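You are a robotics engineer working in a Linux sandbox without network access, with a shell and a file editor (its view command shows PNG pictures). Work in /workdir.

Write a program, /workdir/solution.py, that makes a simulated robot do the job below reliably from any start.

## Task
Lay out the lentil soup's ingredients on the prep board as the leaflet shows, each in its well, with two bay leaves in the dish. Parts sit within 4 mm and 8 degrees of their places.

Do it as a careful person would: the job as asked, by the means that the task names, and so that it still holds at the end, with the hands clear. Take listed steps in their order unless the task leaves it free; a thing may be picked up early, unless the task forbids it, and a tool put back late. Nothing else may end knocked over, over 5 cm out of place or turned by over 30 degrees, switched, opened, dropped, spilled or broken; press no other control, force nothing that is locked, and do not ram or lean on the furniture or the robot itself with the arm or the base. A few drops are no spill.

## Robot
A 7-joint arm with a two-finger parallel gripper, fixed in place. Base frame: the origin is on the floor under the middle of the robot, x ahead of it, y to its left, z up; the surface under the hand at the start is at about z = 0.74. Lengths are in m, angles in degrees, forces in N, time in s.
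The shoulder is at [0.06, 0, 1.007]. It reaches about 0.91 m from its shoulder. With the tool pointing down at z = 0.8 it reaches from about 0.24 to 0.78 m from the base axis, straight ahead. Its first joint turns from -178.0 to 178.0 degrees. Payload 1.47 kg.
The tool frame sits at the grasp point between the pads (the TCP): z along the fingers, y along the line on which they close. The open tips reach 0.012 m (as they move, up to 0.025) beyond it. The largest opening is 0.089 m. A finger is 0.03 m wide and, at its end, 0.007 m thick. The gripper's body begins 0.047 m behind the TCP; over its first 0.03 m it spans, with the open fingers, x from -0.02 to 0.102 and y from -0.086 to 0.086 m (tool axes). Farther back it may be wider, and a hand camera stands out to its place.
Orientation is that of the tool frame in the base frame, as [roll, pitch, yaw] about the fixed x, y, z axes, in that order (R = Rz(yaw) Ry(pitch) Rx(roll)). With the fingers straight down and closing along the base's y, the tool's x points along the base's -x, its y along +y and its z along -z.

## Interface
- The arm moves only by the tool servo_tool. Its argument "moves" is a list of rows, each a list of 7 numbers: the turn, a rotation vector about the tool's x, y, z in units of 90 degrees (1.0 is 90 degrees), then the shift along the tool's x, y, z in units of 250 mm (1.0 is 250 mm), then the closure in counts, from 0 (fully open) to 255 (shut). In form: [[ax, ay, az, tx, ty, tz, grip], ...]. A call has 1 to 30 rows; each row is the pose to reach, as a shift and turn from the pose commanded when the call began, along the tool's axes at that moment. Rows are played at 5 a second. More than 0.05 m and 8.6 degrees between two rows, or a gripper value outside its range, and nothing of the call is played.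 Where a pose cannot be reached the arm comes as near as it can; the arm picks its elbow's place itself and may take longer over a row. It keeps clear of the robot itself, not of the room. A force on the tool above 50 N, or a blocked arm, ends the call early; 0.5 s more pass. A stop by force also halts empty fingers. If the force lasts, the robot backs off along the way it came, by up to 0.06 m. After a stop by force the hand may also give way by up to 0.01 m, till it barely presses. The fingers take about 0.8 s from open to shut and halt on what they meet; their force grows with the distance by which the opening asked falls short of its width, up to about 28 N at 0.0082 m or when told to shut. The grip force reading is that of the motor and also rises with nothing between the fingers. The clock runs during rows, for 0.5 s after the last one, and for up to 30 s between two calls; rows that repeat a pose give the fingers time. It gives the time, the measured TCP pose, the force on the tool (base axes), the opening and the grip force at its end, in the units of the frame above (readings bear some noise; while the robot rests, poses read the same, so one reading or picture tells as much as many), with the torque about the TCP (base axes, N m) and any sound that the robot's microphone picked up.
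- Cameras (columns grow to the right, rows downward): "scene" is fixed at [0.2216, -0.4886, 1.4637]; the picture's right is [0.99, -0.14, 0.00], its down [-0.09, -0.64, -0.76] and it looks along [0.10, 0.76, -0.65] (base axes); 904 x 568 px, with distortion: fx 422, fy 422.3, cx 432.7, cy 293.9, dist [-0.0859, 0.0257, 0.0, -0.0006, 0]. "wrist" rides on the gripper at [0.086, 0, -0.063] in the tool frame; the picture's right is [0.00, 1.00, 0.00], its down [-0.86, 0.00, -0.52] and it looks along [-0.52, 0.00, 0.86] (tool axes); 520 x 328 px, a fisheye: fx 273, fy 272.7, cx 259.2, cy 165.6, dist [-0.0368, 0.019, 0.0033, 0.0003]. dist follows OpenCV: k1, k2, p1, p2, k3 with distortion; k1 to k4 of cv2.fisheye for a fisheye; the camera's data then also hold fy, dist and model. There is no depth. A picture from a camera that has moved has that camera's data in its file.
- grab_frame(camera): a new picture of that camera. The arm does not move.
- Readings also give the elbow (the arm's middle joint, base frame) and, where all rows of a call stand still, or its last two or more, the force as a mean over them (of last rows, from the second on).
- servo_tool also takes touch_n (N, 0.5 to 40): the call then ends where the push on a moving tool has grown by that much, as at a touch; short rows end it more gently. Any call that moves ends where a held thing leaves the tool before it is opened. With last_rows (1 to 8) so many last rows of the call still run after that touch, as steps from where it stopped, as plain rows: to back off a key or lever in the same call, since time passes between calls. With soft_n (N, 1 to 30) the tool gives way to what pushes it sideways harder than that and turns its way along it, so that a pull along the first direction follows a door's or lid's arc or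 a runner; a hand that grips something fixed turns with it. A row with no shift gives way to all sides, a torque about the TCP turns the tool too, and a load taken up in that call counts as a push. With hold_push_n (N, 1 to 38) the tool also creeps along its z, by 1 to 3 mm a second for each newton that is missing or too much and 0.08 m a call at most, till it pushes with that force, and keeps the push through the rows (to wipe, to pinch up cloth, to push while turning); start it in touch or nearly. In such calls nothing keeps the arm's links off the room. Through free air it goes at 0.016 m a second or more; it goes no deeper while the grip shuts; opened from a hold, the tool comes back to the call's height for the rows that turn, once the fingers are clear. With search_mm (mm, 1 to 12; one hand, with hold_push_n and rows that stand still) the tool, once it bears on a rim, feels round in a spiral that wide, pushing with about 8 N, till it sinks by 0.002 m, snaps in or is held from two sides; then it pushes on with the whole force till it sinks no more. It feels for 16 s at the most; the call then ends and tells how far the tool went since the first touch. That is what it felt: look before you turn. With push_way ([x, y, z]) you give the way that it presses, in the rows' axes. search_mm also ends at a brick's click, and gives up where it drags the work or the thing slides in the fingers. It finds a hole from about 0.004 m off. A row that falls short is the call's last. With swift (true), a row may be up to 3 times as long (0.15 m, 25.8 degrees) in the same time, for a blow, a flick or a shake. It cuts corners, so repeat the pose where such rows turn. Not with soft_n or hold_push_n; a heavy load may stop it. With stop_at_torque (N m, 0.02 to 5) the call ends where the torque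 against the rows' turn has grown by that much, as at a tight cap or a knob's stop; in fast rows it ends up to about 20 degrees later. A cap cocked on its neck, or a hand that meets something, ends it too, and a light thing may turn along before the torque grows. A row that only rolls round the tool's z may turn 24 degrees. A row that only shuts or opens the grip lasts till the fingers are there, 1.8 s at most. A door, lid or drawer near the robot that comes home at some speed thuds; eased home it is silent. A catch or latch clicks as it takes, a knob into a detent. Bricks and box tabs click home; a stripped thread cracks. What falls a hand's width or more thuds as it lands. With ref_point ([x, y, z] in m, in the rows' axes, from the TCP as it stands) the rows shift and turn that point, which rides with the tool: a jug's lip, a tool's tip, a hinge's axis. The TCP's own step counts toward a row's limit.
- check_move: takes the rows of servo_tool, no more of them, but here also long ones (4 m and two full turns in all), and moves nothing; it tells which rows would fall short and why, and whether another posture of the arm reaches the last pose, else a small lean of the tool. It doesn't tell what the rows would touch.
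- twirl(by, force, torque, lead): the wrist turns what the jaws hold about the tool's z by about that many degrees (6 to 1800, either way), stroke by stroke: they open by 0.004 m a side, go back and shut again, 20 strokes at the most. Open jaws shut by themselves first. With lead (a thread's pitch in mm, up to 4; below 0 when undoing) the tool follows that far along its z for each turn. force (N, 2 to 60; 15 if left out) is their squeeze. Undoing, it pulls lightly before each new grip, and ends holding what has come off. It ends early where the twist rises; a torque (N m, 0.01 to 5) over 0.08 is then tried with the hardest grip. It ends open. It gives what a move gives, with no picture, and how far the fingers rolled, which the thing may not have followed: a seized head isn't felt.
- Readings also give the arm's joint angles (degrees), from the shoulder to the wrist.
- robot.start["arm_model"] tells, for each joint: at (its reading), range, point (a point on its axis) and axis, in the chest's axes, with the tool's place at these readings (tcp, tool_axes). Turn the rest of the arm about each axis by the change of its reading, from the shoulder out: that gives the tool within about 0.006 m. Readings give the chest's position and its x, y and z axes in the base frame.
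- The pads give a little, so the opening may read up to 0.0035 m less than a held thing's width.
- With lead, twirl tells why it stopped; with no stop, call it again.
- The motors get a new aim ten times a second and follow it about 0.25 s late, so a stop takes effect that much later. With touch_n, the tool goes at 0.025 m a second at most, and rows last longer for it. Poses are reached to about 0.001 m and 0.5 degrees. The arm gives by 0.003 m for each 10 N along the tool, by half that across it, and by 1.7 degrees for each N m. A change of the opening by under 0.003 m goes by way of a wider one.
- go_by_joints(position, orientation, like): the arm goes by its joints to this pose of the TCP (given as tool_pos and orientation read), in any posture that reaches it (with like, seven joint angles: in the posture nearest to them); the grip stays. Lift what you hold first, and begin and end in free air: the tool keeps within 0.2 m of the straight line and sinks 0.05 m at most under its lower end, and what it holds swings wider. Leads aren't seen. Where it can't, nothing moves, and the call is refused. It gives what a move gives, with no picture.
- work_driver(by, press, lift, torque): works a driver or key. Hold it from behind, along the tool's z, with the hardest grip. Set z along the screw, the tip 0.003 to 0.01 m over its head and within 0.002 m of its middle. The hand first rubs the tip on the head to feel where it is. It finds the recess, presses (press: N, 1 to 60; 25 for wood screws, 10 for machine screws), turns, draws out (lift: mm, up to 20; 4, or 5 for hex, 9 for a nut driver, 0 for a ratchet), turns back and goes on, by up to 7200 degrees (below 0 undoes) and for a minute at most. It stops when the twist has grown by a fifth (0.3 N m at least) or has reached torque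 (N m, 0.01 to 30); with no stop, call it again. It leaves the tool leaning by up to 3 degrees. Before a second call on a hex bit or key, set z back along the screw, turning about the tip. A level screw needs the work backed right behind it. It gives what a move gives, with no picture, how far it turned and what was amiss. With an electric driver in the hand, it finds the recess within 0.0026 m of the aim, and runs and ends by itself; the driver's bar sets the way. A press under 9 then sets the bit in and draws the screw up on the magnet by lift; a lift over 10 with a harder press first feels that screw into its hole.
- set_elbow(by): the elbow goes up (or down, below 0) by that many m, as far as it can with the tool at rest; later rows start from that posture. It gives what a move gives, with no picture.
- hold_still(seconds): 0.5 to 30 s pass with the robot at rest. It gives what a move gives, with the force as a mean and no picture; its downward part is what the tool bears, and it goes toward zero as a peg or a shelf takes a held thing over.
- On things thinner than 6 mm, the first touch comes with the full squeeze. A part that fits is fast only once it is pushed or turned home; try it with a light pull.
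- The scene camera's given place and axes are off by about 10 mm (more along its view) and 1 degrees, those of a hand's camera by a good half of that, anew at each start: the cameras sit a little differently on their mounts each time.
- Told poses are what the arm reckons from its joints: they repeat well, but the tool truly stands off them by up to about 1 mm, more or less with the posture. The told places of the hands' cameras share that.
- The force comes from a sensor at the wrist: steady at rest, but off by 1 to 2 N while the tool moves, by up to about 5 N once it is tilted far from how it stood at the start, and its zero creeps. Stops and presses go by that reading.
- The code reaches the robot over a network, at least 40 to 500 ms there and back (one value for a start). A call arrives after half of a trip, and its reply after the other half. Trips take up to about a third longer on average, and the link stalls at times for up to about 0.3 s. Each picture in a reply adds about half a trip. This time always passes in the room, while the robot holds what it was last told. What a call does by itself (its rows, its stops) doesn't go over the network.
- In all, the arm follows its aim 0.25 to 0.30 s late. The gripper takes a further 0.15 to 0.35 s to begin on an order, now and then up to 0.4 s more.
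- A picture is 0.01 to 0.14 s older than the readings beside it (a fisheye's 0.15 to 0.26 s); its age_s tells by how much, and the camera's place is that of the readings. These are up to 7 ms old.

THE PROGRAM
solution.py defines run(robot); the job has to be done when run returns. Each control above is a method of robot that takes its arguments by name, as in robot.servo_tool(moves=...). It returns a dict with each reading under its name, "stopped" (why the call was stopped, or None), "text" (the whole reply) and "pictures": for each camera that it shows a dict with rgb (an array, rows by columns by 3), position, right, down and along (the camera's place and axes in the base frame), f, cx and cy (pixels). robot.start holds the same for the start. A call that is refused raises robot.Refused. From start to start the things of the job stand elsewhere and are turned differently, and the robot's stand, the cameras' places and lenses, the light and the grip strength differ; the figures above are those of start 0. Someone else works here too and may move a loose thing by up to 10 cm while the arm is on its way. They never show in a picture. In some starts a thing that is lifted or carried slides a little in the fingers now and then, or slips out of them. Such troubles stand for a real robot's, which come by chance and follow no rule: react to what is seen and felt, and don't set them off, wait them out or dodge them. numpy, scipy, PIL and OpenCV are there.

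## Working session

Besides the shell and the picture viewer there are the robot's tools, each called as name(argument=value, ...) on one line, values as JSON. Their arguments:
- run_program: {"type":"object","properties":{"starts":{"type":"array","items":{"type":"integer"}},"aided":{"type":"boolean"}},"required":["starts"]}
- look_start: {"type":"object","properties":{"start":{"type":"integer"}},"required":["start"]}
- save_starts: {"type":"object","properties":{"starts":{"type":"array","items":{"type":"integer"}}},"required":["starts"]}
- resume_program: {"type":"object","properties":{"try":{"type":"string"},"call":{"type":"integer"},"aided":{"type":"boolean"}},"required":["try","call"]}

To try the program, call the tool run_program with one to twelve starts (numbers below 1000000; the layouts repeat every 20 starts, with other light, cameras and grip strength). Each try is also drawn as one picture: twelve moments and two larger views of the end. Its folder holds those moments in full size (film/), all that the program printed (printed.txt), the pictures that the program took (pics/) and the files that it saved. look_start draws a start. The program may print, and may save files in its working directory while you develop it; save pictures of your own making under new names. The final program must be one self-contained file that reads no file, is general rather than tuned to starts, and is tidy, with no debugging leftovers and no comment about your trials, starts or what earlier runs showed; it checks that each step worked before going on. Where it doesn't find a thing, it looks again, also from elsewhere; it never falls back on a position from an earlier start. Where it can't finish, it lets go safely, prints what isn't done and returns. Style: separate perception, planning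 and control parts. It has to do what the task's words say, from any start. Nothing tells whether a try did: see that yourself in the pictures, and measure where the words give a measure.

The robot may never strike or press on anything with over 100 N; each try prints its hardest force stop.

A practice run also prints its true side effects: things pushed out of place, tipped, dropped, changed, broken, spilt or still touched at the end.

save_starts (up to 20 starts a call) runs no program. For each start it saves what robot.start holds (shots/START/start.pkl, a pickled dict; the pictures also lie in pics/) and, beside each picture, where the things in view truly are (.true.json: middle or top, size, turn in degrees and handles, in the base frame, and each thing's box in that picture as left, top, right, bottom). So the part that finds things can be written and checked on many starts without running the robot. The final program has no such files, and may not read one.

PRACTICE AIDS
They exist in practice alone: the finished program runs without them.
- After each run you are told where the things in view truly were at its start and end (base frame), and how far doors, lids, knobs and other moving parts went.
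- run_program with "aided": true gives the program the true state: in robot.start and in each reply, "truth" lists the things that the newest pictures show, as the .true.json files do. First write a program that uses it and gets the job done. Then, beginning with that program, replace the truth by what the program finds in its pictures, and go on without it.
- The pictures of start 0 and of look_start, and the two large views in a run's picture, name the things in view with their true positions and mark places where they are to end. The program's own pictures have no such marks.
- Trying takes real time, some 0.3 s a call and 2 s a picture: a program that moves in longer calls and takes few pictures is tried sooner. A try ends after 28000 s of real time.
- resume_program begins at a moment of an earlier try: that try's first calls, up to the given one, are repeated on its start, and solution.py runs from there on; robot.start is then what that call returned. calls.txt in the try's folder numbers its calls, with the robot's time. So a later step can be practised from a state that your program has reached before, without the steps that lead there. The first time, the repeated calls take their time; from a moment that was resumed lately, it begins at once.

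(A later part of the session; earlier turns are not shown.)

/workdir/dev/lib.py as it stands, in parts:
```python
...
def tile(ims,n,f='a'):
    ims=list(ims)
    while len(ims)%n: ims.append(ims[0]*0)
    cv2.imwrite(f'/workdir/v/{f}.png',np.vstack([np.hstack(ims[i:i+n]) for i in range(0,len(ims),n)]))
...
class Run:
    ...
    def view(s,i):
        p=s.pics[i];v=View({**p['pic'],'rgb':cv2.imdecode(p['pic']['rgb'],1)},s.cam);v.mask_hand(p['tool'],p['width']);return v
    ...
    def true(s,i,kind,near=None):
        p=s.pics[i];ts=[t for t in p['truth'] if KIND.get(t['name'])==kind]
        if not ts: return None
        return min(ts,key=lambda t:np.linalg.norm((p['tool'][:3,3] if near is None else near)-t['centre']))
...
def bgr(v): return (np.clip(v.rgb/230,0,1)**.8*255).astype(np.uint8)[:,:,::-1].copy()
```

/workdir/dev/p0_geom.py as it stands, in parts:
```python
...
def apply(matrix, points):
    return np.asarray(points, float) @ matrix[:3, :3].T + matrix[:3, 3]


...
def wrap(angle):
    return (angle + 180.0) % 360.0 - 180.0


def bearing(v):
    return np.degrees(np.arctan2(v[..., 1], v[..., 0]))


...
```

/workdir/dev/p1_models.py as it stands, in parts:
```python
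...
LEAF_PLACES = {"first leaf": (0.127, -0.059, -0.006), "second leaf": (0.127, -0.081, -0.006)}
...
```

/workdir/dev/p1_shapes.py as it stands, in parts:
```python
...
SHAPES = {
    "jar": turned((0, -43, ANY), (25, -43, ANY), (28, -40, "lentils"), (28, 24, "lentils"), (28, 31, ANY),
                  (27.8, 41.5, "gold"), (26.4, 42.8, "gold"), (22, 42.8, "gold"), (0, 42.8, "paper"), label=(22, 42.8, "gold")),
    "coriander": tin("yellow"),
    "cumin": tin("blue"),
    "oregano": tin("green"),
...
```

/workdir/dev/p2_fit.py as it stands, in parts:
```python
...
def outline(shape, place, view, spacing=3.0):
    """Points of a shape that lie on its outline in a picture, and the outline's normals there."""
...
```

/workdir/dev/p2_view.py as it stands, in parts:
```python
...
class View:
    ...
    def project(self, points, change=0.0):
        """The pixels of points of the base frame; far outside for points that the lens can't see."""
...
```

```bash
cd /workdir/dev; python3 summ.py 016 520; grep -h SHORT ../runs/016_*/log.txt | cut -c1-420 | head -5
```

```text
016_start22 840.8 worst 1.6 3 [] | regrips {} | 
016_start27 699.0 worst 1.8 4 [] | regrips {} | 
016_start28 1198.1 worst 22.2 10 ['jar 0.9mm y-6 t0', 'sausage 4.2mm y-5 t10', 'first leaf 5.0mm y1 t5', 'second leaf 22.2mm y1 t5'] | regrips {} | first leaf:NO PLAN x30; first leaf:approach there is no way to hold it x15; second leaf:take the grip is wrong; second leaf:find the arm fell short x8; second leaf:NO PLAN x14; second leaf:approach there is no way to hold it x7; second leaf:find it isn't found
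016_start29 746.7 worst 2.5 5 [] | regrips {'squash': 3} | squash:carry  2: the held thing left the tool; squash:carry  15: the held thing left the tool
016_start32 886.3 worst 2.8 9 ['first leaf 2.8mm y-2 t3', 'second leaf 0.4mm y9 t3'] | regrips {} | second leaf:NO PLAN x30; second leaf:approach there is no way to hold it x15
016_start33 947.4 worst 2.1 6 ['first leaf 1.0mm y6 t3'] | regrips {} | first leaf:NO PLAN x30; first leaf:approach there is no way to hold it x15
016_start34 3374.8 worst 1.7 5 ['first leaf 1.5mm y-5 t3'] | regrips {'squash': 3} | :find it isn't found x2; first leaf:find it isn't found x8; first leaf:find the arm fell short; second leaf:find the arm fell short; second leaf:find it isn't found x5
016_start35 940.8 worst 1.7 11 ['first leaf 1.3mm y11 t3'] | regrips {'squash': 2} | first leaf:NO PLAN x30; first leaf:approach there is no way to hold it x15
016_start36 958.3 worst 2.0 10 ['first potato 0.4mm y-5 t8', 'second leaf 2.0mm y10 t3'] | regrips {'first potato': 2} | jar:take something is in the way; second leaf:NO PLAN x30; second leaf:approach there is no way to hold it x15
016_start37 1018.7 worst 8.3 68 ['second potato 8.3mm y-68 t27'] | regrips {} | second potato:NO PLAN x32; second potato:approach there is no way to hold it x13
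016_start38 1500.4 worst 22.5 8 ['sausage 2.6mm y-5 t8', 'second leaf 22.5mm y0 t3'] | regrips {} | cumin:approach it isn't where it was; second leaf:take the grip is wrong; second leaf:find the arm fell short x8; second leaf:find it isn't found x2; second leaf:NO PLAN x12; second leaf:approach there is no way to hold it x6
016_start39 820.9 worst 2.8 7 ['second potato 1.1mm y7 t8', 'sausage 2.8mm y1 t0'] | regrips {'second potato': 3} | 
 791.5     SHORT [ 0.766 -0.115  0.833] [  2. -15. -30.] gap [0.005 0.737] [-154.3, -63.6, 120.1, 72.3, 61.2, 58.9, -6.9] clock: 791.5 | tool_pos: [0.7678, -0.1169, 0.8374] | orientation: [-174.7, -14.6, -30.6] | wrist_force: [1.7, -1.8, 4.2] | mean force: [2.45, -2.23, 3.45] | torque: [-0.37, -0.13, 0.12] | gripper_width: 0.0888 | grip_force: 0.3 | joint angles: [-154.3, -63.6, 120.1, 72.3, 61.2, 58.9, -6.9] | elbow
 794.5     SHORT [ 0.767 -0.119  0.862] [  1. -16. -30.] gap [0.005 0.852] [-154.5, -61.9, 119.0, 71.7, 60.2, 61.7, -6.3] clock: 794.5 | tool_pos: [0.7652, -0.1171, 0.8582] | orientation: [-174.3, -13.8, -30.7] | wrist_force: [-0.7, 0.5, -0.2] | mean force: [-0.7, 0.55, -0.2] | torque: [-0.05, -0.07, -0.03] | gripper_width: 0.0888 | grip_force: 0.0 | joint angles: [-154.5, -61.9, 119.0, 71.7, 60.2, 61.7, -6.3] | elbo
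 795.8     SHORT [ 0.766 -0.115  0.833] [  2. -15. -30.] gap [0.005 0.661] [-154.8, -62.8, 121.4, 72.2, 59.4, 58.7, -6.0] clock: 795.8 | tool_pos: [0.7668, -0.1157, 0.8378] | orientation: [-175.0, -14.2, -30.6] | wrist_force: [-0.6, 0.1, 6.3] | mean force: [-1.73, 0.51, 5.78] | torque: [-0.43, 0.1, -0.03] | gripper_width: 0.0891 | grip_force: 0.2 | joint angles: [-154.8, -62.8, 121.4, 72.2, 59.4, 58.7, -6.0] | elbow:
 798.8     SHORT [ 0.766 -0.117  0.863] [  1. -15. -30.] gap [0.005 0.791] [-154.9, -61.1, 120.5, 71.8, 58.8, 60.9, -5.9] clock: 798.8 | tool_pos: [0.7656, -0.1165, 0.8573] | orientation: [-174.3, -13.8, -30.7] | wrist_force: [-0.8, 0.7, -0.2] | mean force: [-0.67, 0.47, -0.19] | torque: [-0.07, -0.08, -0.03] | gripper_width: 0.0888 | grip_force: 0.1 | joint angles: [-154.9, -61.1, 120.5, 71.8, 58.8, 60.9, -5.9] | el
 800.1     SHORT [ 0.766 -0.115  0.833] [  2. -15. -30.] gap [0.005 0.532] [-154.6, -62.9, 121.1, 72.4, 59.8, 58.9, -6.3] clock: 800.1 | tool_pos: [0.7661, -0.1153, 0.8378] | orientation: [-174.9, -14.1, -30.6] | wrist_force: [-1.0, 0.3, 6.0] | mean force: [-1.4, 0.54, 5.38] | torque: [-0.4, 0.04, -0.03] | gripper_width: 0.0891 | grip_force: 0.2 | joint angles: [-154.6, -62.9, 121.1, 72.4, 59.8, 58.9, -6.3] | elbow: 
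```

```bash
cd /workdir/runs && grep -A75 "== sausage" 016_start28/log.txt | grep -v "residual\|local board" | head -48 | cut -c1-170; echo; grep -m1 -A22 "== second leaf" 016_start28/log.txt | cut -c1-170
```

```text
 492.9 == sausage
 492.9     plan lean 0/0 roll -25/-75 tip 12.3 spare 0.250 target (-100.0 -80.2 1.8 y0 t0)
 499.7     follow #52 sausage 0.77 (-395.4 -67.5 -6.4 y86 t0) TRUE(-395.1 -67.3 -7.1 y86 t0)
 499.7     plan lean 0/0 roll -25/-75 tip 12.3 spare 0.249 target (-100.0 -80.2 1.8 y0 t0)
 505.7     feel short 0.5 F [-0.6, -0.1, 0.0] w 0.0489
 505.7     inhand #53 q0.66 [-0.4  0.4  2. ] [-1. -2.  0.] (-394.6 -68.4 -8.4 y86 t2) TRUE(-395.1 -67.3 -7.1 y86 t0)
 507.4     grip 25.2 -> 27.3 7.0 N
 522.0     inhand #54 q0.76 [-1.  -0.5  2.4] [-1. -1. -1.] (-101.3 -80.3 26.4 y1 t1) TRUE(-99.6 -80.4 27.2 y1 t0)
 528.3     feel short 0.7 F [-0.6, 0.1, 0.0] w 0.0273
 529.6     grip 29.3 -> 29.1 0.0 N
 539.1     examine #56 sausage [0.8, 0.8, 0.8] (-99.8 -78.2 2.0 y-0 t0) TRUE(-98.9 -78.3 1.2 y-0 t6)
 548.5     roll 0.0 (-99.5 -78.2 1.5 y-0 t0) TRUE(-98.9 -78.3 1.2 y-0 t6)
 548.5     sits True [2.1 0.1]
 548.5   done
 548.5 == dish
 548.5     plan lean 18/18 roll -49/-61 tip 16.0 spare 0.230 target (127.0 -70.0 2.5 y0 t0)
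 552.1     follow #59 dish 0.85 (261.4 -100.8 -5.2 y-0 t0) TRUE(262.4 -101.0 -6.4 y-0 t0)
 552.1     plan lean 18/18 roll -49/-61 tip 16.0 spare 0.231 target (127.0 -70.0 2.5 y0 t0)
 557.0     feel short 0.6 F [-0.8, 0.4, 0.3] w 0.0264
 557.0     inhand #60 q0.52 [-0.  -0.1  0.2] [-0. -0.  0.] (261.6 -101.2 -4.9 y-0 t1) TRUE(262.4 -101.0 -6.4 y-0 t0)
 558.5     grip 0.0 -> 5.7 26.9 N
 566.8     inhand #61 q0.53 [0.6 2.9 1.4] [ 4. -2.  1.] (128.5 -72.1 26.7 y-0 t4) TRUE(128.1 -70.5 27.5 y1 t0)
 574.6     feel short 6.5 F [-1.2, -0.9, -0.7] w 0.0057
 575.8     grip 15.7 -> 15.9 0.1 N
 585.3     examine #63 dish [0.92, 0.91, 0.92] (126.7 -70.5 2.6 y-1 t0) TRUE(126.8 -70.5 1.5 y1 t0)
 585.3     sits True [0.6 0.1]
 585.3   done
 585.3 == first leaf
 593.2     examine #65 rack [0.62, 0.62, 0.61] (384.5 -116.9 -6.7 y180 t1) 
 593.2     rack #65 first leaf (368.9 -117.0 15.3 y-7 t78)TRUE(369.7 -117.2 14.8 y-6 t77)
 593.2     rack #65 second leaf (409.1 -117.0 15.5 y-7 t79)TRUE(410.0 -118.1 14.8 y-6 t77)
 593.2     sits False [249.7  78.3]
 593.2     plan lean 0/45 roll 52/38 tip 0.6 spare 0.063 target (123.0 -59.0 15.2 y0 t45)
 597.6     plan lean 0/45 roll 52/38 tip 0.6 spare 0.063 target (123.0 -59.0 15.2 y0 t45)
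 600.8     feel short 0.9 F [-0.8, 0.5, -0.6] w 0.0219
 603.2     grip 0.0 -> 2.1 23.5 N
 623.2     feel short 0.6 F [0.5, 1.6, -2.1] w 0.0015
 624.6     grip 7.5 -> 8.1 0.0 N
 634.7     examine #69 first leaf [0.87, 0.72, 0.58] (121.4 -59.5 -6.0 y1 t5) TRUE(121.9 -59.8 -6.5 y1 t5)
 634.7     sits False [5.7 5. ]
 634.7     NO PLAN
 634.7     NO PLAN
 634.7 TROUBLE in approach there is no way to hold it
 636.9     grip 88.8 -> 88.8 0.0 N
 646.0     examine #71 first leaf [0.88, 0.87, 0.51] (121.5 -59.5 -5.6 y1 t5) TRUE(121.9 -59.8 -6.5 y1 t5)
 646.0     sits False [5.6 4.9]
 646.0     NO PLAN
 646.0     NO PLAN

 715.3 == second leaf
 724.2     examine #85 rack [0.72, 0.7, 0.7] (384.1 -117.1 -7.2 y180 t0) 
 724.2     rack #85 second leaf (408.9 -117.3 14.3 y-9 t78)TRUE(410.0 -118.1 14.8 y-6 t77)
 724.2     local board (-1.3 -2.1 0.2 y-0 t0)
 724.2     sits False [285.   78.3]
 724.2     plan lean 8/45 roll 55/37 tip 0.6 spare 0.051 target (123.0 -81.0 15.2 y0 t45)
 729.2     plan lean 8/45 roll 55/37 tip 0.6 spare 0.051 target (123.0 -81.0 15.2 y0 t45)
 732.4     feel short 0.6 F [-0.2, 0.6, -0.9] w 0.0219
 733.6     grip 0.0 -> 0.0 21.6 N
 733.6 TROUBLE in take the grip is wrong
 735.3     grip 10.0 -> 10.5 0.0 N
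 744.8     examine #88 rack [0.78, 0.76, 0.77] (384.0 -117.3 -7.3 y180 t0) 
 744.8     rack #88 second leaf NO
 744.8     search #88 second leaf [0.56, 0.54, 0.47] (395.9 -248.3 -31.4 y73 t0) TRUE(422.5 -153.6 77.8 y62 t93)
 754.2     examine #90 second leaf [0.01, 0.0, 0.0] NO (408.7 -216.5 -33.8 y54 t23) TRUE(432.8 -210.9 28.8 y156 t94)
 761.0     examine #92 second leaf [0.0, 0.0, 0.0] NO (401.8 -231.9 -31.7 y76 t0) TRUE(423.1 -292.1 27.7 y46 t93)
 771.9     search #94 second leaf [0.64, 0.6, 0.55] (-208.2 -60.0 -19.4 y-65 t0) TRUE(-267.0 -32.1 142.1 y-98 t92)
 779.8     examine #96 second leaf [0.01, 0.0, 0.0] NO (-188.6 -54.1 -28.9 y175 t27) TRUE(-206.0 -8.4 39.2 y-165 t94)
 791.5     SHORT [ 0.766 -0.115  0.833] [  2. -15. -30.] gap [0.005 0.737] [-154.3, -63.6, 120.1, 72.3, 61.2, 58.9, -6.9] clock: 791.5 | tool_pos: [0.7678, -0.1169, 0.837
 791.5 TROUBLE in find the arm fell short
 792.5     grip 88.8 -> 88.8 0.0 N
 794.5     SHORT [ 0.767 -0.119  0.862] [  1. -16. -30.] gap [0.005 0.852] [-154.5, -61.9, 119.0, 71.7, 60.2, 61.7, -6.3] clock: 794.5 | tool_pos: [0.7652, -0.1171, 0.858
 795.8     SHORT [ 0.766 -0.115  0.833] [  2. -15. -30.] gap [0.005 0.661] [-154.8, -62.8, 121.4, 72.2, 59.4, 58.7, -6.0] clock: 795.8 | tool_pos: [0.7668, -0.1157, 0.837
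```

```bash
cd /workdir/runs && grep -m1 -A14 "== sausage" 016_start38/log.txt | grep -v "residual\|local board"| cut -c1-170; grep -m1 -A32 "== first leaf" 016_start38/log.txt | cut -c1-190; echo; head -32 016_start34/log.txt | cut -c1-150
```

```text
 581.5 == sausage
 581.5     plan lean 0/0 roll -26/-76 tip 12.4 spare 0.249 target (-100.0 -80.2 1.8 y0 t0)
 589.1     follow #57 sausage 0.70 (-394.9 -70.8 -6.2 y86 t0) TRUE(-394.8 -70.2 -6.0 y86 t0)
 589.1     plan lean 0/0 roll -26/-76 tip 12.3 spare 0.250 target (-100.0 -80.2 1.8 y0 t0)
 594.7     feel short 1.0 F [0.7, 0.8, -0.6] w 0.0479
 596.3     inhand #58 q0.59 [-0.   0.3  0.2] [-0. -1.  0.] (-394.8 -71.1 -6.7 y86 t1) TRUE(-394.8 -70.2 -6.0 y86 t0)
 598.6     grip 25.2 -> 27.3 4.3 N
 613.7     inhand #59 q0.65 [-0.8  0.3  0.6] [-0. -1. -0.] (-101.0 -81.2 26.6 y0 t1) TRUE(-99.2 -81.0 28.0 y0 t0)
 621.1     feel short 1.6 F [1.9, 0.8, 0.5] w 0.0273
 622.7     grip 29.3 -> 29.0 0.1 N
 632.9     examine #61 sausage [0.76, 0.76, 0.76] (-99.7 -80.8 1.6 y-0 t0) TRUE(-98.5 -80.3 2.0 y0 t0)
 643.2     roll 0.0 (-99.8 -80.9 1.6 y-0 t0) TRUE(-98.5 -80.3 2.0 y0 t0)
 643.2     sits True [0.8 0.2]
 643.2   done
 643.2 == dish
 686.3 == first leaf
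 695.5     examine #70 rack [0.64, 0.65, 0.65] (385.3 -114.3 -7.9 y180 t0) 
 695.5     rack #70 first leaf (370.1 -114.7 13.9 y-10 t79)TRUE(370.3 -114.1 14.8 y-6 t77)
 695.5     rack #70 second leaf (410.2 -114.5 13.8 y-8 t79)TRUE(410.7 -114.7 14.8 y-6 t77)
 695.5     local board (0.5 0.6 -0.0 y0 t0)
 695.5     sits False [250.2  78.9]
 695.5     plan lean 0/45 roll 52/38 tip 0.6 spare 0.063 target (123.0 -59.0 15.2 y0 t45)
 700.5     plan lean 0/45 roll 52/38 tip 0.6 spare 0.063 target (123.0 -59.0 15.2 y0 t45)
 704.3     feel short 1.2 F [1.1, 0.8, -1.0] w 0.0217
 707.2     grip 0.0 -> 2.1 18.3 N
 727.5     feel short 0.8 F [1.2, 0.2, -1.0] w 0.0021
 729.0     grip 8.1 -> 8.0 0.1 N
 740.6     examine #74 first leaf [0.87, 0.85, 0.76] (126.3 -58.6 -6.4 y0 t0) TRUE(127.0 -57.9 -6.1 y0 t3)
 740.6     sits True [0.9 0.6]
 740.6   done
 740.6 == second leaf
 753.0     examine #76 rack [0.75, 0.75, 0.74] (385.2 -114.5 -8.1 y180 t1) 
 753.0     rack #76 second leaf (410.2 -114.8 13.8 y-7 t78)TRUE(410.7 -114.7 14.8 y-6 t77)
 753.0     local board (0.2 0.6 0.0 y0 t0)
 753.0     sits False [285.9  78.3]
 753.0     plan lean 8/45 roll 57/36 tip 0.6 spare 0.050 target (123.0 -81.0 15.2 y0 t45)
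 758.7     plan lean 8/45 roll 57/36 tip 0.6 spare 0.050 target (123.0 -81.0 15.2 y0 t45)
 762.5     feel short 0.7 F [0.8, 0.3, -1.2] w 0.0224
 764.1     grip 0.0 -> 0.0 16.5 N
 764.1 TROUBLE in take the grip is wrong
 766.2     grip 10.0 -> 10.1 0.0 N
 768.5     SHORT [ 0.729 -0.147  0.847] [ 5. -7. 45.] gap [0.005 1.474] [-21.0, 48.8, 10.2, 66.7, -1.0, 61.2, -59.1] clock: 768.5 | tool_pos: [0.7327, -0.1517, 0.8476] | orientation: [-179.8
 775.8     examine #79 rack [0.84, 0.83, 0.82] (385.4 -114.2 -7.8 y180 t1) 
 775.8     rack #79 second leaf NO
 775.8     search #79 second leaf [0.65, 0.65, 0.63] (523.5 -103.4 -31.5 y-10 t0) TRUE(421.3 -150.8 76.8 y63 t93)
 786.3     examine #81 second leaf [0.02, 0.0, 0.0] NO (503.6 -89.2 -48.0 y-167 t42) TRUE(544.9 -74.9 39.8 y-172 t107)
 794.6     examine #83 second leaf [0.01, 0.0, 0.0] NO (499.7 -101.6 -41.1 y178 t36) TRUE(535.2 -155.5 26.8 y-175 t93)
 807.0     search #85 second leaf [0.61, 0.56, 0.12] (420.5 -66.4 -19.4 y-69 t0) TRUE(127.0 -57.9 -6.1 y0 t3)

  17.4 board [0.5283 0.2219 0.7718] -44.99 cam [-3.37 -1.27 -2.14 -0.    0.4  -0.76] [74.25928 73.59375 69.75098] True
  28.6     search #4 paprika [0.62, 0.1, 0.1] (319.6 24.2 -1.3 y0 t0) 
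  28.6     search #4 rack [0.59, 0.58, 0.48] (427.3 -116.1 -7.0 y178 t0) 
  28.6     search #4 jar [0.75, 0.44, 0.3] (254.9 109.1 22.4 y-0 t0) TRUE(255.0 109.4 23.2 y-0 t0)
  28.6     search #4 coriander [0.7, 0.23, 0.07] (344.7 114.3 -1.2 y-0 t0) TRUE(344.8 114.3 -0.8 y-0 t0)
  28.6     search #4 cumin [0.69, 0.22, 0.09] (244.8 14.1 -1.1 y0 t0) TRUE(245.1 14.7 -0.8 y-0 t0)
  28.6     search #4 oregano [0.54, 0.15, 0.06] (394.6 29.4 -1.1 y0 t0) TRUE(395.0 30.2 -0.8 y-0 t0)
  28.6     search #4 tomato [0.76, 0.14, 0.06] (-294.8 5.4 1.5 y0 t0) TRUE(-295.2 4.9 2.3 y-0 t0)
  28.6     search #4 onion [0.88, 0.36, 0.32] (-390.1 100.1 1.2 y0 t0) TRUE(-389.9 99.7 1.8 y20 t0)
  28.6     search #4 first potato [0.78, 0.72, 0.09] (-326.6 -110.7 -0.5 y-100 t0) TRUE(-326.3 -111.1 0.3 y70 t5)
  28.6     search #4 second potato [0.72, 0.16, 0.09] (-245.6 -86.5 -0.5 y-71 t0) TRUE(-245.7 -87.0 0.3 y105 t5)
  28.6     search #4 squash [0.7, 0.54, 0.16] (-270.4 110.6 -0.0 y8 t0) TRUE(-270.4 110.3 0.3 y8 t0)
  28.6     search #4 sausage [0.72, 0.01, 0.01] (-395.6 -70.1 -6.3 y86 t0) TRUE(-395.6 -70.0 -5.7 y86 t0)
  28.6     search #4 dish [0.89, 0.4, 0.36] (261.5 -101.0 -5.2 y0 t0) TRUE(262.0 -99.9 -5.8 y-0 t0)
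  63.3     examine #6 rack [0.65, 0.2, 0.09] (416.3 -131.6 -41.5 y89 t29) 
  63.3     rack #6 first leaf NO
  63.3     rack #6 second leaf NO
  63.3     search #6 first leaf [0.43, 0.14, 0.04] (422.4 -126.0 -19.4 y144 t0) TRUE(409.8 -116.2 15.2 y-5 t78)
  74.3     examine #8 first leaf [0.0, 0.0, 0.0] NO (417.3 -119.4 -20.5 y151 t5) TRUE(409.8 -116.2 15.2 y-5 t78)
  83.5     examine #10 first leaf [0.17, 0.0, 0.01] NO (391.0 -131.0 -40.6 y148 t48) TRUE(369.5 -115.5 15.2 y-5 t78)
  95.0     search #12 first leaf [0.22, 0.22, 0.06] (428.8 -111.0 -19.4 y52 t0) TRUE(409.8 -116.2 15.2 y-5 t78)
 108.8     examine #14 first leaf [0.06, 0.0, 0.0] NO (420.9 -117.2 -32.7 y-136 t24) TRUE(409.8 -116.2 15.2 y-5 t78)
 118.1     examine #16 first leaf [0.04, 0.01, 0.01] NO (373.9 -137.1 -24.8 y97 t36) TRUE(369.5 -115.5 15.2 y-5 t78)
 125.0     search #17 first leaf [0.2, 0.12, 0.11] (183.4 -78.4 -19.4 y-98 t0) TRUE(369.5 -115.5 15.2 y-5 t78)
 134.8     examine #19 first leaf [0.01, 0.02, 0.02] NO (169.0 -79.7 -19.7 y-97 t0) TRUE(369.5 -115.5 15.2 y-5 t78)
 144.9     examine #21 first leaf [0.1, 0.01, 0.0] NO (142.4 124.7 -21.3 y109 t31) TRUE(369.5 -115.5 15.2 y-5 t78)
 157.7     search #23 first leaf [0.47, 0.23, 0.12] (435.0 -114.4 -31.4 y-5 t0) TRUE(409.8 -116.2 15.2 y-5 t78)
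 167.3     examine #25 first leaf [0.11, 0.0, 0.01] NO (425.4 -121.3 -40.4 y-143 t41) TRUE(409.8 -116.2 15.2 y-5 t78)
 177.0     examine #27 first leaf [0.16, 0.02, 0.03] NO (379.4 -105.4 -30.2 y118 t26) TRUE(363.8 -118.3 13.2 y-94 t95)
 189.3     search #29 first leaf [0.3, 0.24, 0.2] (-460.6 95.0 -31.4 y-128 t0) TRUE(363.8 -118.3 13.2 y-94 t95)
 200.9     examine #31 first leaf [0.27, 0.08, 0.08] NO (-449.5 102.5 -37.0 y141 t62) TRUE(363.8 -118.3 13.2 y-94 t95)
 210.8     examine #33 first leaf [0.33, 0.03, 0.07] NO (-432.7 84.6 -29.3 y158 t51) TRUE(363.8 -118.3 13.2 y-94 t95)
```

```bash
cd /workdir/runs && f(){ grep -m1 -A$3 "== $2" 016_start$1/log.txt | grep -v "residual\|local board\|grip [6-9]\|grip 5[0-9]"| cut -c8-150; echo; }; f 37 "second potato" 22; f 39 "second potato" 42; f 36 "first potato" 28; f 36 jar 10; head -5 016_start22/calls.txt | cut -c1-200
```

```text
== second potato
    plan lean 0/0 roll 9/-62 tip 13.0 spare 0.316 target (78.0 16.0 7.5 y-0 t0)
    follow #42 second potato 0.75 (-244.3 -87.3 -0.5 y107 t0) TRUE(-245.2 -87.6 0.7 y105 t5)
    plan lean 0/0 roll 13/-62 tip 13.0 spare 0.316 target (78.0 16.0 7.5 y-0 t0)
    feel short 0.6 F [-0.4, 0.4, -0.2] w 0.0628
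    inhand #43 q0.71 [ 0.  -0.2 -1. ] [-0.  0.  0.] (-244.5 -87.6 0.0 y107 t0) TRUE(-245.2 -87.6 0.7 y105 t5)
    grip 38.5 -> 42.8 15.8 N
    inhand #44 q0.74 [-0.1  0.3 -0.7] [-0.  0.  0.] (78.4 15.2 35.2 y-0 t0) TRUE(79.2 15.6 35.5 y-1 t5)
    feel short 2.0 F [-0.4, 0.3, -0.5] w 0.0428
    examine #46 second potato [0.53] (79.4 15.8 4.0 y172 t121) TRUE(78.4 16.3 8.5 y-2 t5)
    sits False [  3.8 123.8]
    NO PLAN
    plan lean 0/31 roll 92/-33 tip 21.0 spare 0.160 target (78.0 16.0 13.3 y119 t90)
    follow #47 second potato 0.52 (76.6 17.1 3.9 y-175 t121) TRUE(78.4 16.3 8.5 y-2 t5)
    NO PLAN
    plan lean 0/31 roll 104/-31 tip 20.9 spare 0.160 target (78.0 16.0 13.3 y121 t90)
    follow #48 second potato 0.46 (76.9 17.0 3.9 y-176 t121) TRUE(78.4 16.3 8.5 y-2 t5)
    NO PLAN
    plan lean 0/31 roll 104/-32 tip 21.0 spare 0.160 target (78.0 16.0 13.3 y121 t90)
    follow #49 second potato 0.50 (75.9 17.3 3.6 y-167 t121) TRUE(78.4 16.3 8.5 y-2 t5)
    NO PLAN

== second potato
    plan lean 0/0 roll 9/-62 tip 13.0 spare 0.315 target (78.0 16.0 7.5 y-0 t0)
    follow #46 second potato 0.81 (-244.0 -89.7 -0.5 y105 t0) TRUE(-246.1 -90.9 1.5 y106 t5)
    plan lean 0/0 roll 11/-62 tip 13.0 spare 0.316 target (78.0 16.0 7.5 y-0 t0)
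    feel short 0.6 F [0.1, -0.1, 0.0] w 0.0627
    inhand #47 q0.72 [ 0.2 -0.2 -0.5] [-0.  0.  0.] (-244.0 -90.1 -0.3 y105 t0) TRUE(-246.1 -90.9 1.5 y106 t5)
    grip 38.5 -> 42.9 8.7 N
    inhand #48 q0.71 [ 0.7  0.3 -0.7] [-0.  0.  0.] (78.6 16.0 34.4 y0 t0) TRUE(77.9 16.3 36.1 y2 t6)
    feel short 3.0 F [-0.2, 0.2, 0.4] w 0.0429
    examine #50 second potato [0.71, 0.68, 0.68] (78.7 13.2 7.2 y-3 t0) TRUE(77.2 12.7 9.2 y1 t8)
    sits False [2.9 3.4]
    plan lean 0/0 roll 115/118 tip 13.4 spare 0.161 target (78.0 16.0 7.5 y-0 t0)
    follow #51 second potato 0.75 (78.4 13.8 6.9 y5 t0) TRUE(77.2 12.7 9.2 y1 t8)
    plan lean 8/8 roll 123/118 tip 15.7 spare 0.179 target (78.0 16.0 7.5 y-0 t0)
    feel short 0.6 F [0.0, 0.2, 0.2] w 0.0627
    inhand #52 q0.47 [ 0.1  0.1 -0.7] [-0.  0.  0.] (77.7 13.7 7.6 y5 t0) TRUE(77.2 12.7 9.2 y1 t8)
    grip 38.5 -> 42.4 8.9 N
    inhand #53 q0.40 [ 0.5 -0.1  0.1] [-0. -0. -0.] (78.2 15.6 33.7 y-0 t0) TRUE(76.5 14.9 35.1 y-4 t8)
    feel short 2.1 F [0.0, 0.1, 0.5] w 0.0424
    examine #55 second potato [0.73, 0.74, 0.75] (78.3 16.8 7.5 y-18 t0) TRUE(76.4 16.3 9.1 y-4 t8)
    sits False [ 0.8 17.9]
    plan lean 16/16 roll -80/-62 tip 17.2 spare 0.143 target (78.0 16.0 7.5 y-0 t0)
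    follow #56 second potato 0.64 (77.4 16.1 7.2 y-12 t0) TRUE(76.4 16.3 9.1 y-4 t8)
    plan lean 0/0 roll -74/-62 tip 13.3 spare 0.159 target (78.0 16.0 7.5 y-0 t0)
    follow #57 second potato 0.79 (77.2 16.2 6.9 y-11 t0) TRUE(76.4 16.3 9.1 y-4 t8)
    plan lean 0/0 roll -73/-62 tip 13.7 spare 0.159 target (78.0 16.0 7.5 y-0 t0)
    feel short 0.7 F [-0.2, 0.1, 0.0] w 0.0627
    inhand #58 q0.52 [ 0.   0.2 -1.2] [ 0.  0. -0.] (77.5 16.1 7.5 y-11 t0) TRUE(76.4 16.3 9.1 y-4 t8)
    grip 38.5 -> 43.2 10.6 N
    inhand #59 q0.69 [ 0.8  0.5 -0.5] [-0. -0. -0.] (79.1 15.4 33.7 y-0 t0) TRUE(77.9 14.9 35.1 y7 t8)
    feel short 2.3 F [-0.4, -0.1, 0.7] w 0.0432
    examine #61 second potato [0.67, 0.71, 0.71] (79.3 16.1 6.8 y3 t0) TRUE(77.2 15.6 9.1 y7 t8)
    sits True [1.5 3.5]
  done
== squash
    plan lean 0/0 roll 93/118 tip 11.0 spare 0.117 target (27.0 -82.0 8.0 y-0 t0)

== first potato
    plan lean 0/0 roll -38/-67 tip 13.0 spare 0.316 target (8.0 6.0 7.5 y0 t0)
    follow #42 first potato 0.78 (-326.1 -110.6 -0.5 y71 t0) TRUE(-326.1 -110.3 -0.4 y70 t5)
    plan lean 0/0 roll -34/-67 tip 13.0 spare 0.317 target (8.0 6.0 7.5 y0 t0)
    feel short 0.3 F [-0.2, -0.3, -0.4] w 0.0629
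    inhand #43 q0.76 [-0.2  0.1 -0.1] [-0.  0.  0.] (-326.2 -110.6 -0.2 y71 t0) TRUE(-326.1 -110.3 -0.4 y70 t5)
    grip 38.5 -> 42.8 15.7 N
    inhand #44 q0.74 [-0.2  0.1  1. ] [-0. -0.  0.] (8.0 4.0 31.7 y-0 t0) TRUE(8.5 4.3 31.6 y-2 t6)
    feel short 2.4 F [0.0, 0.1, -0.3] w 0.0425
    examine #46 first potato [0.8, 0.84, 0.84] (7.9 2.6 7.1 y-5 t0) TRUE(8.5 2.9 7.6 y-2 t8)
    sits False [3.4 4.6]
    plan lean 0/0 roll 108/113 tip 13.3 spare 0.200 target (8.0 6.0 7.5 y0 t0)
    follow #47 first potato 0.77 (8.3 2.6 7.1 y4 t0) TRUE(8.5 2.9 7.6 y-2 t8)
    plan lean 0/0 roll 117/113 tip 13.4 spare 0.200 target (8.0 6.0 7.5 y0 t0)
    feel short 0.3 F [-0.4, -0.1, -0.7] w 0.0626
    inhand #48 q0.56 [ 0.4  0.2 -0.7] [-0.  0.  0.] (7.7 2.5 7.7 y4 t0) TRUE(8.5 2.9 7.6 y-2 t8)
    grip 38.5 -> 42.5 15.0 N
    inhand #49 q0.61 [ 0.1 -0.4 -0.2] [ 0. -0.  0.] (8.4 5.5 33.5 y0 t0) TRUE(8.5 5.8 33.6 y-5 t8)
    feel short 1.5 F [0.2, -0.1, -0.6] w 0.0425
    examine #51 first potato [0.82, 0.85, 0.85] (7.9 6.0 7.4 y-5 t0) TRUE(7.8 6.5 7.6 y-5 t8)
    sits True [0.2 5.4]
  done
== second potato
    plan lean 0/0 roll 11/-62 tip 13.0 spare 0.315 target (78.0 16.0 7.5 y0 t0)
    follow #52 second potato 0.79 (-245.1 -85.9 -0.7 y106 t0) TRUE(-245.5 -86.4 -0.4 y105 t5)
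    plan lean 0/0 roll 12/-62 tip 13.0 spare 0.316 target (78.0 16.0 7.5 y0 t0)
    feel short 0.3 F [-0.2, -0.1, -0.9] w 0.0636

== jar
    plan lean 16/16 roll 37/8 tip 45.6 spare 0.042 target (-135.0 82.0 31.0 y0 t0)
    follow #7 jar 0.73 (255.4 109.3 21.7 y0 t0) TRUE(255.5 109.2 22.5 y-0 t0)
    plan lean 16/16 roll 37/8 tip 45.6 spare 0.042 target (-135.0 82.0 31.0 y0 t0)
    stop: stopped in row 7: the force on the tool changed by as much as was aske None {'touch_n': 6} F [-0.5, 0.5, 1.9]
    feel short 39.9 F [-0.5, 0.5, 1.9] w 0.0762
TROUBLE in take something is in the way
    examine #9 jar [0.14, 0.02, 0.09] NO (282.4 95.5 13.1 y7 t31) TRUE(298.6 78.8 22.6 y-3 t0)
    search #9 jar [0.83, 0.74, 0.46] (298.2 78.6 21.5 y0 t0) TRUE(298.6 78.8 22.6 y-3 t0)
    examine #11 jar [0.83, 0.81, 0.82] (298.1 78.3 21.9 y-4 t0) TRUE(298.6 78.8 22.6 y-3 t0)

1 0.3 s grab_frame
2 5.2 s go_by_joints
3 6.8 s servo_tool
4 7.3 s grab_frame
5 12.9 s servo_tool
```

```bash
cd /workdir/runs && f(){ grep -m1 -A$3 "== $2" 016_start$1/log.txt | grep -v "residual\|local board\|plan lean\|follow"| cut -c8-150; echo; }; f 34 squash 40; f 35 squash 26; for s in 22 27 29 32 33 35 36 37 39; do grep -A18 "== .* leaf" 016_start$s/log.txt | grep -v "residual" | awk '/== /{n=0;printf "\n%s ",$3} /grip 0.0/{printf "w%s %sN ",$5,$6} /feel/{printf "f%s ",$4} /grip [78]/{printf "o%s ",$3} /examine.*leaf/{if(n++==0){sub(/.*\] /,"");printf "%s",$0}}' | head -3; done
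```

```text
== squash
    feel short 0.8 F [0.9, -0.1, 1.0] w 0.0579
    inhand #104 q0.51 [-0.3 -0.1 -1.1] [1. 2. 1.] (-268.8 111.2 -0.1 y4 t2) TRUE(-270.4 110.3 0.3 y8 t0)
    grip 35.2 -> 38.1 6.4 N
    inhand #105 q0.46 [-0.3  0.4  1.3] [ 0. -8. -0.] (26.7 -81.7 31.9 y0 t8) TRUE(25.8 -82.9 34.2 y1 t1)
    feel short 1.6 F [0.4, -0.6, 0.9] w 0.0372
    grip 47.2 -> 47.7 0.1 N
    examine #107 squash [0.61, 0.6, 0.6] (24.4 -83.6 7.9 y0 t1) TRUE(24.4 -82.9 8.2 y1 t0)
    sits False [3.1 0.7]
    feel short 0.7 F [0.2, -0.3, 1.6] w 0.0579
    inhand #109 q0.46 [-0.3  0.2  0.8] [-1. -3.  1.] (23.7 -82.6 7.1 y0 t4) TRUE(24.4 -82.9 8.2 y1 t0)
    grip 35.2 -> 37.5 5.6 N
    inhand #110 q0.53 [1.3 1.6 0.4] [-0. -5.  2.] (28.8 -82.9 33.1 y-1 t5) TRUE(28.0 -82.1 33.2 y-0 t1)
    feel short 2.1 F [-0.4, -1.7, -0.2] w 0.0375
    grip 47.5 -> 48.0 0.0 N
    examine #112 squash [0.61, 0.6, 0.6] (26.7 -82.0 8.5 y2 t0) TRUE(26.5 -82.1 8.2 y2 t0)
    sits True [0.6 1.6]
  done
== sausage
    feel short 0.1 F [0.8, -0.1, 0.8] w 0.0477
    inhand #114 q0.54 [-0.9  0.7  1.5] [-0. -2.  0.] (-394.9 -70.5 -7.5 y86 t2) TRUE(-395.6 -70.0 -5.7 y86 t0)
    grip 25.2 -> 27.3 6.7 N
    inhand #115 q0.71 [-1.8  0.2  1.5] [-0. -1. -1.] (-102.2 -79.1 27.1 y1 t1) TRUE(-101.4 -78.6 28.2 y1 t1)
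    feel short 0.7 F [1.1, -0.1, 1.2] w 0.0273
    grip 29.3 -> 29.1 0.0 N
    examine #117 sausage [0.76, 0.76, 0.75] (-99.7 -79.6 1.4 y-0 t0) TRUE(-99.3 -79.3 2.2 y-0 t0)
    roll 0.0 (-99.2 -79.1 1.7 y-0 t0) TRUE(-99.3 -79.3 2.2 y-0 t0)
    sits True [1.4 0.1]
  done
== dish

== squash
    feel short 0.8 F [-0.6, 0.2, 0.4] w 0.0581
    inhand #48 q0.66 [ 0.4 -1.1 -2.7] [-0.  3.  2.] (-270.3 109.7 0.9 y8 t3) TRUE(-270.1 110.4 0.0 y8 t0)
    grip 35.2 -> 38.1 6.8 N
    inhand #49 q0.35 [0.7 0.3 2.8] [  3. -13.  -1.] (26.6 -82.2 30.4 y1 t13) TRUE(27.4 -83.0 35.1 y-1 t0)
    feel short 6.3 F [0.0, 0.2, -0.2] w 0.0377
    grip 47.7 -> 47.9 0.1 N
    examine #51 squash [0.58, 0.57, 0.57] (23.2 -84.2 7.9 y3 t0) TRUE(23.1 -83.0 8.1 y3 t0)
    sits False [4.4 3.1]
    feel short 0.6 F [-0.6, -0.2, 0.6] w 0.0581
    inhand #53 q0.49 [ 0.6  0.6 -1.7] [ 1.  2. -0.] (23.7 -83.7 9.7 y3 t1) TRUE(23.1 -83.0 8.1 y3 t0)
    grip 35.2 -> 37.7 5.4 N
    inhand #54 q0.33 [0.9 1.  3.8] [ -1. -13.   1.] (28.0 -83.2 30.5 y-1 t13) TRUE(27.4 -83.0 33.1 y-0 t1)
    feel short 8.7 F [-0.6, 0.3, -0.1] w 0.0377
    feel short 8.1 F [-0.7, 0.0, -0.1] w 0.0377
    inhand #55 q0.44 [ 2.   1.3 -2.5] [1. 1. 2.] (29.0 -83.9 37.2 y-2 t2) TRUE(26.7 -82.3 37.1 y1 t11)
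    feel short 7.9 F [-0.6, 0.2, -0.2] w 0.0371
    grip 47.1 -> 46.9 0.1 N
    examine #57 squash [0.57, 0.58, 0.57] (26.7 -81.7 8.5 y0 t0) TRUE(26.7 -80.9 8.1 y1 t0)
    sits True [0.7 0.6]
  done


first f0.2 w2.1 17.8N f1.1 o8.1 (125.9 -58.4 -6.1 y1 t1) TRUE(126.3 -57.7 -5.9 y1 t3)
second f0.4 w2.1 18.3N f0.8 o8.1 (125.2 -80.1 -6.6 y-3 t0) TRUE(126.6 -79.7 -5.9 y-3 t3)
first f0.7 w2.0 24.0N f0.4 o8.0 (126.7 -59.4 -6.9 y-1 t0) TRUE(127.2 -59.5 -6.5 y-1 t3)
second f0.6 w2.0 23.6N f0.1 o8.0 (128.0 -80.0 -6.7 y3 t0) TRUE(129.1 -80.0 -6.5 y4 t3)
first f0.7 w2.0 18.4N f0.4 o8.0 (125.1 -58.5 -6.4 y-2 t0) TRUE(126.0 -57.9 -4.3 y-2 t3)
second f0.4 w2.0 17.7N f0.9 o8.0 (124.3 -79.8 -6.5 y5 t0) TRUE(124.5 -79.1 -4.3 y5 t3)
first f0.5 w2.0 24.0N f0.5 o8.0 (125.2 -61.0 -6.8 y-1 t0) TRUE(125.3 -60.9 -6.9 y-2 t3)
second f0.3 w2.0 24.1N f0.5 o8.0 (126.4 -81.0 -6.0 y10 t5) TRUE(126.5 -80.7 -6.9 y9 t3)o88.8 

first f0.2 w2.0 24.1N f0.3 o8.0 (126.8 -58.4 -6.6 y6 t0) TRUE(127.6 -59.1 -6.2 y6 t3)
second f0.3 w2.0 24.0N f0.5 o8.0 (125.6 -82.0 -6.6 y4 t0) TRUE(126.0 -83.1 -6.1 y4 t3)

first f0.5 w2.0 23.5N f0.5 o8.0 (125.5 -59.7 -6.8 y11 t0) TRUE(126.4 -59.1 -5.8 y12 t3)o88.8 
second f0.5 w2.0 24.4N f0.5 o8.0 (125.9 -81.2 -6.8 y1 t1) TRUE(126.4 -80.3 -5.8 y1 t3)

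first f0.8 w2.0 24.3N f0.6 o8.0 (124.2 -58.9 -6.7 y-1 t0) TRUE(125.1 -58.8 -6.4 y-1 t3)
second f0.6 w2.0 24.0N f0.4 o8.0 (125.4 -82.8 -6.6 y10 t0) TRUE(126.5 -82.9 -6.4 y10 t3)o88.8 

first f0.9 w2.0 24.3N f1.1 o8.0 (127.6 -60.3 -6.4 y-1 t0) TRUE(128.1 -60.0 -5.5 y-1 t3)
second f0.6 w2.0 23.8N f0.7 o8.0 (127.4 -81.1 -6.4 y3 t0) TRUE(128.1 -81.2 -5.5 y3 t3)
first f0.2 w1.9 24.1N f0.6 o7.9 (127.6 -58.5 -6.9 y-1 t0) TRUE(126.1 -58.8 -4.8 y-0 t3)
second f0.7 w1.9 24.2N f0.7 o7.9 (127.9 -80.6 -6.7 y-2 t0) TRUE(126.4 -81.4 -4.8 y-1 t3)
```

```bash
cd /workdir/dev && cat > t17.py <<'E'
from lib import *
ims=[]
for d in sorted(glob.glob('/workdir/runs/016_*')):
    n=os.path.basename(d)
    if n[-2:] in('34',): continue
    r=Run(n);out=[];by=bearing(r.board[:3,0])
    for i,p in enumerate(r.pics):
        if p['tag']=='aim' and 'leaf' in (p['cur'] or ''):
            T=r.true(i,'leaf');P=p['tool']@p['load'];F=r.true(i+2,'leaf',apply(r.board,LEAF_PLACES[p['cur']]))
            out.append('hand d%s y%.0f t%.0f -> y%.0f'%(np.round((T['centre']-P[:3,3])@r.board[:3,:3]*1000,1),wrap(T['yaw']-by),T['tilt'],wrap(F['yaw']-by)))
            if len(ims)<2: ims.append(bgr(r.view(i)))
        if p['tag']=='aim' and p['cur']=='squash' and n[-2:]=='35' and len(ims)<4:
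            v=r.view(i);im=bgr(v)
            for q in v.project(apply(p['tool']@p['load'],outline(SHAPES['squash'],p['tool']@p['load'],v)[0])): cv2.circle(im,tuple(np.round(q).astype(int)),1,(0,255,0),-1)
            ims.append(im)
    print(n,out)
tile([cv2.resize(i,None,fx=1.5,fy=1.5) for i in ims],2)
E
python3 t17.py
```

```text
016_start22 ['hand d[0.3 0.4 1.2] y2 t42 -> y1', 'hand d[1.4 1.2 1.7] y-2 t42 -> y-3']
016_start27 ['hand d[ 1.1 -0.5  1.2] y-1 t43 -> y-1', 'hand d[1.3 0.3 2.1] y3 t42 -> y4']
016_start28 ['hand d[-2.7 -1.7 -2.5] y2 t42 -> y1']
016_start29 ['hand d[1.  0.6 2.3] y-1 t42 -> y-2', 'hand d[0.7 1.8 2. ] y4 t42 -> y5']
016_start32 ['hand d[0.5 0.5 1.4] y-1 t42 -> y-2', 'hand d[1.  0.8 1.7] y5 t42 -> y9']
016_start33 ['hand d[ 1.6 -0.2  2. ] y7 t42 -> y6', 'hand d[ 0.8 -1.   2.2] y3 t42 -> y4']
016_start35 ['hand d[ 0.6 -3.1  0.9] y10 t42 -> y12', 'hand d[0.5 0.1 2.1] y2 t42 -> y1']
016_start36 ['hand d[0.4 0.  0.7] y-0 t41 -> y-1', 'hand d[ 0.2 -3.1  1. ] y10 t42 -> y10']
016_start37 ['hand d[ 1.4 -0.5  1.4] y-1 t43 -> y-1', 'hand d[ 1.  -0.6  2. ] y3 t42 -> y3']
016_start38 ['hand d[1.1 0.3 1.5] y1 t42 -> y0']
016_start39 ['hand d[ 1.1 -0.4  2.9] y1 t42 -> y-0', 'hand d[-0.1 -0.   2.3] y-1 t42 -> y-1']
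```

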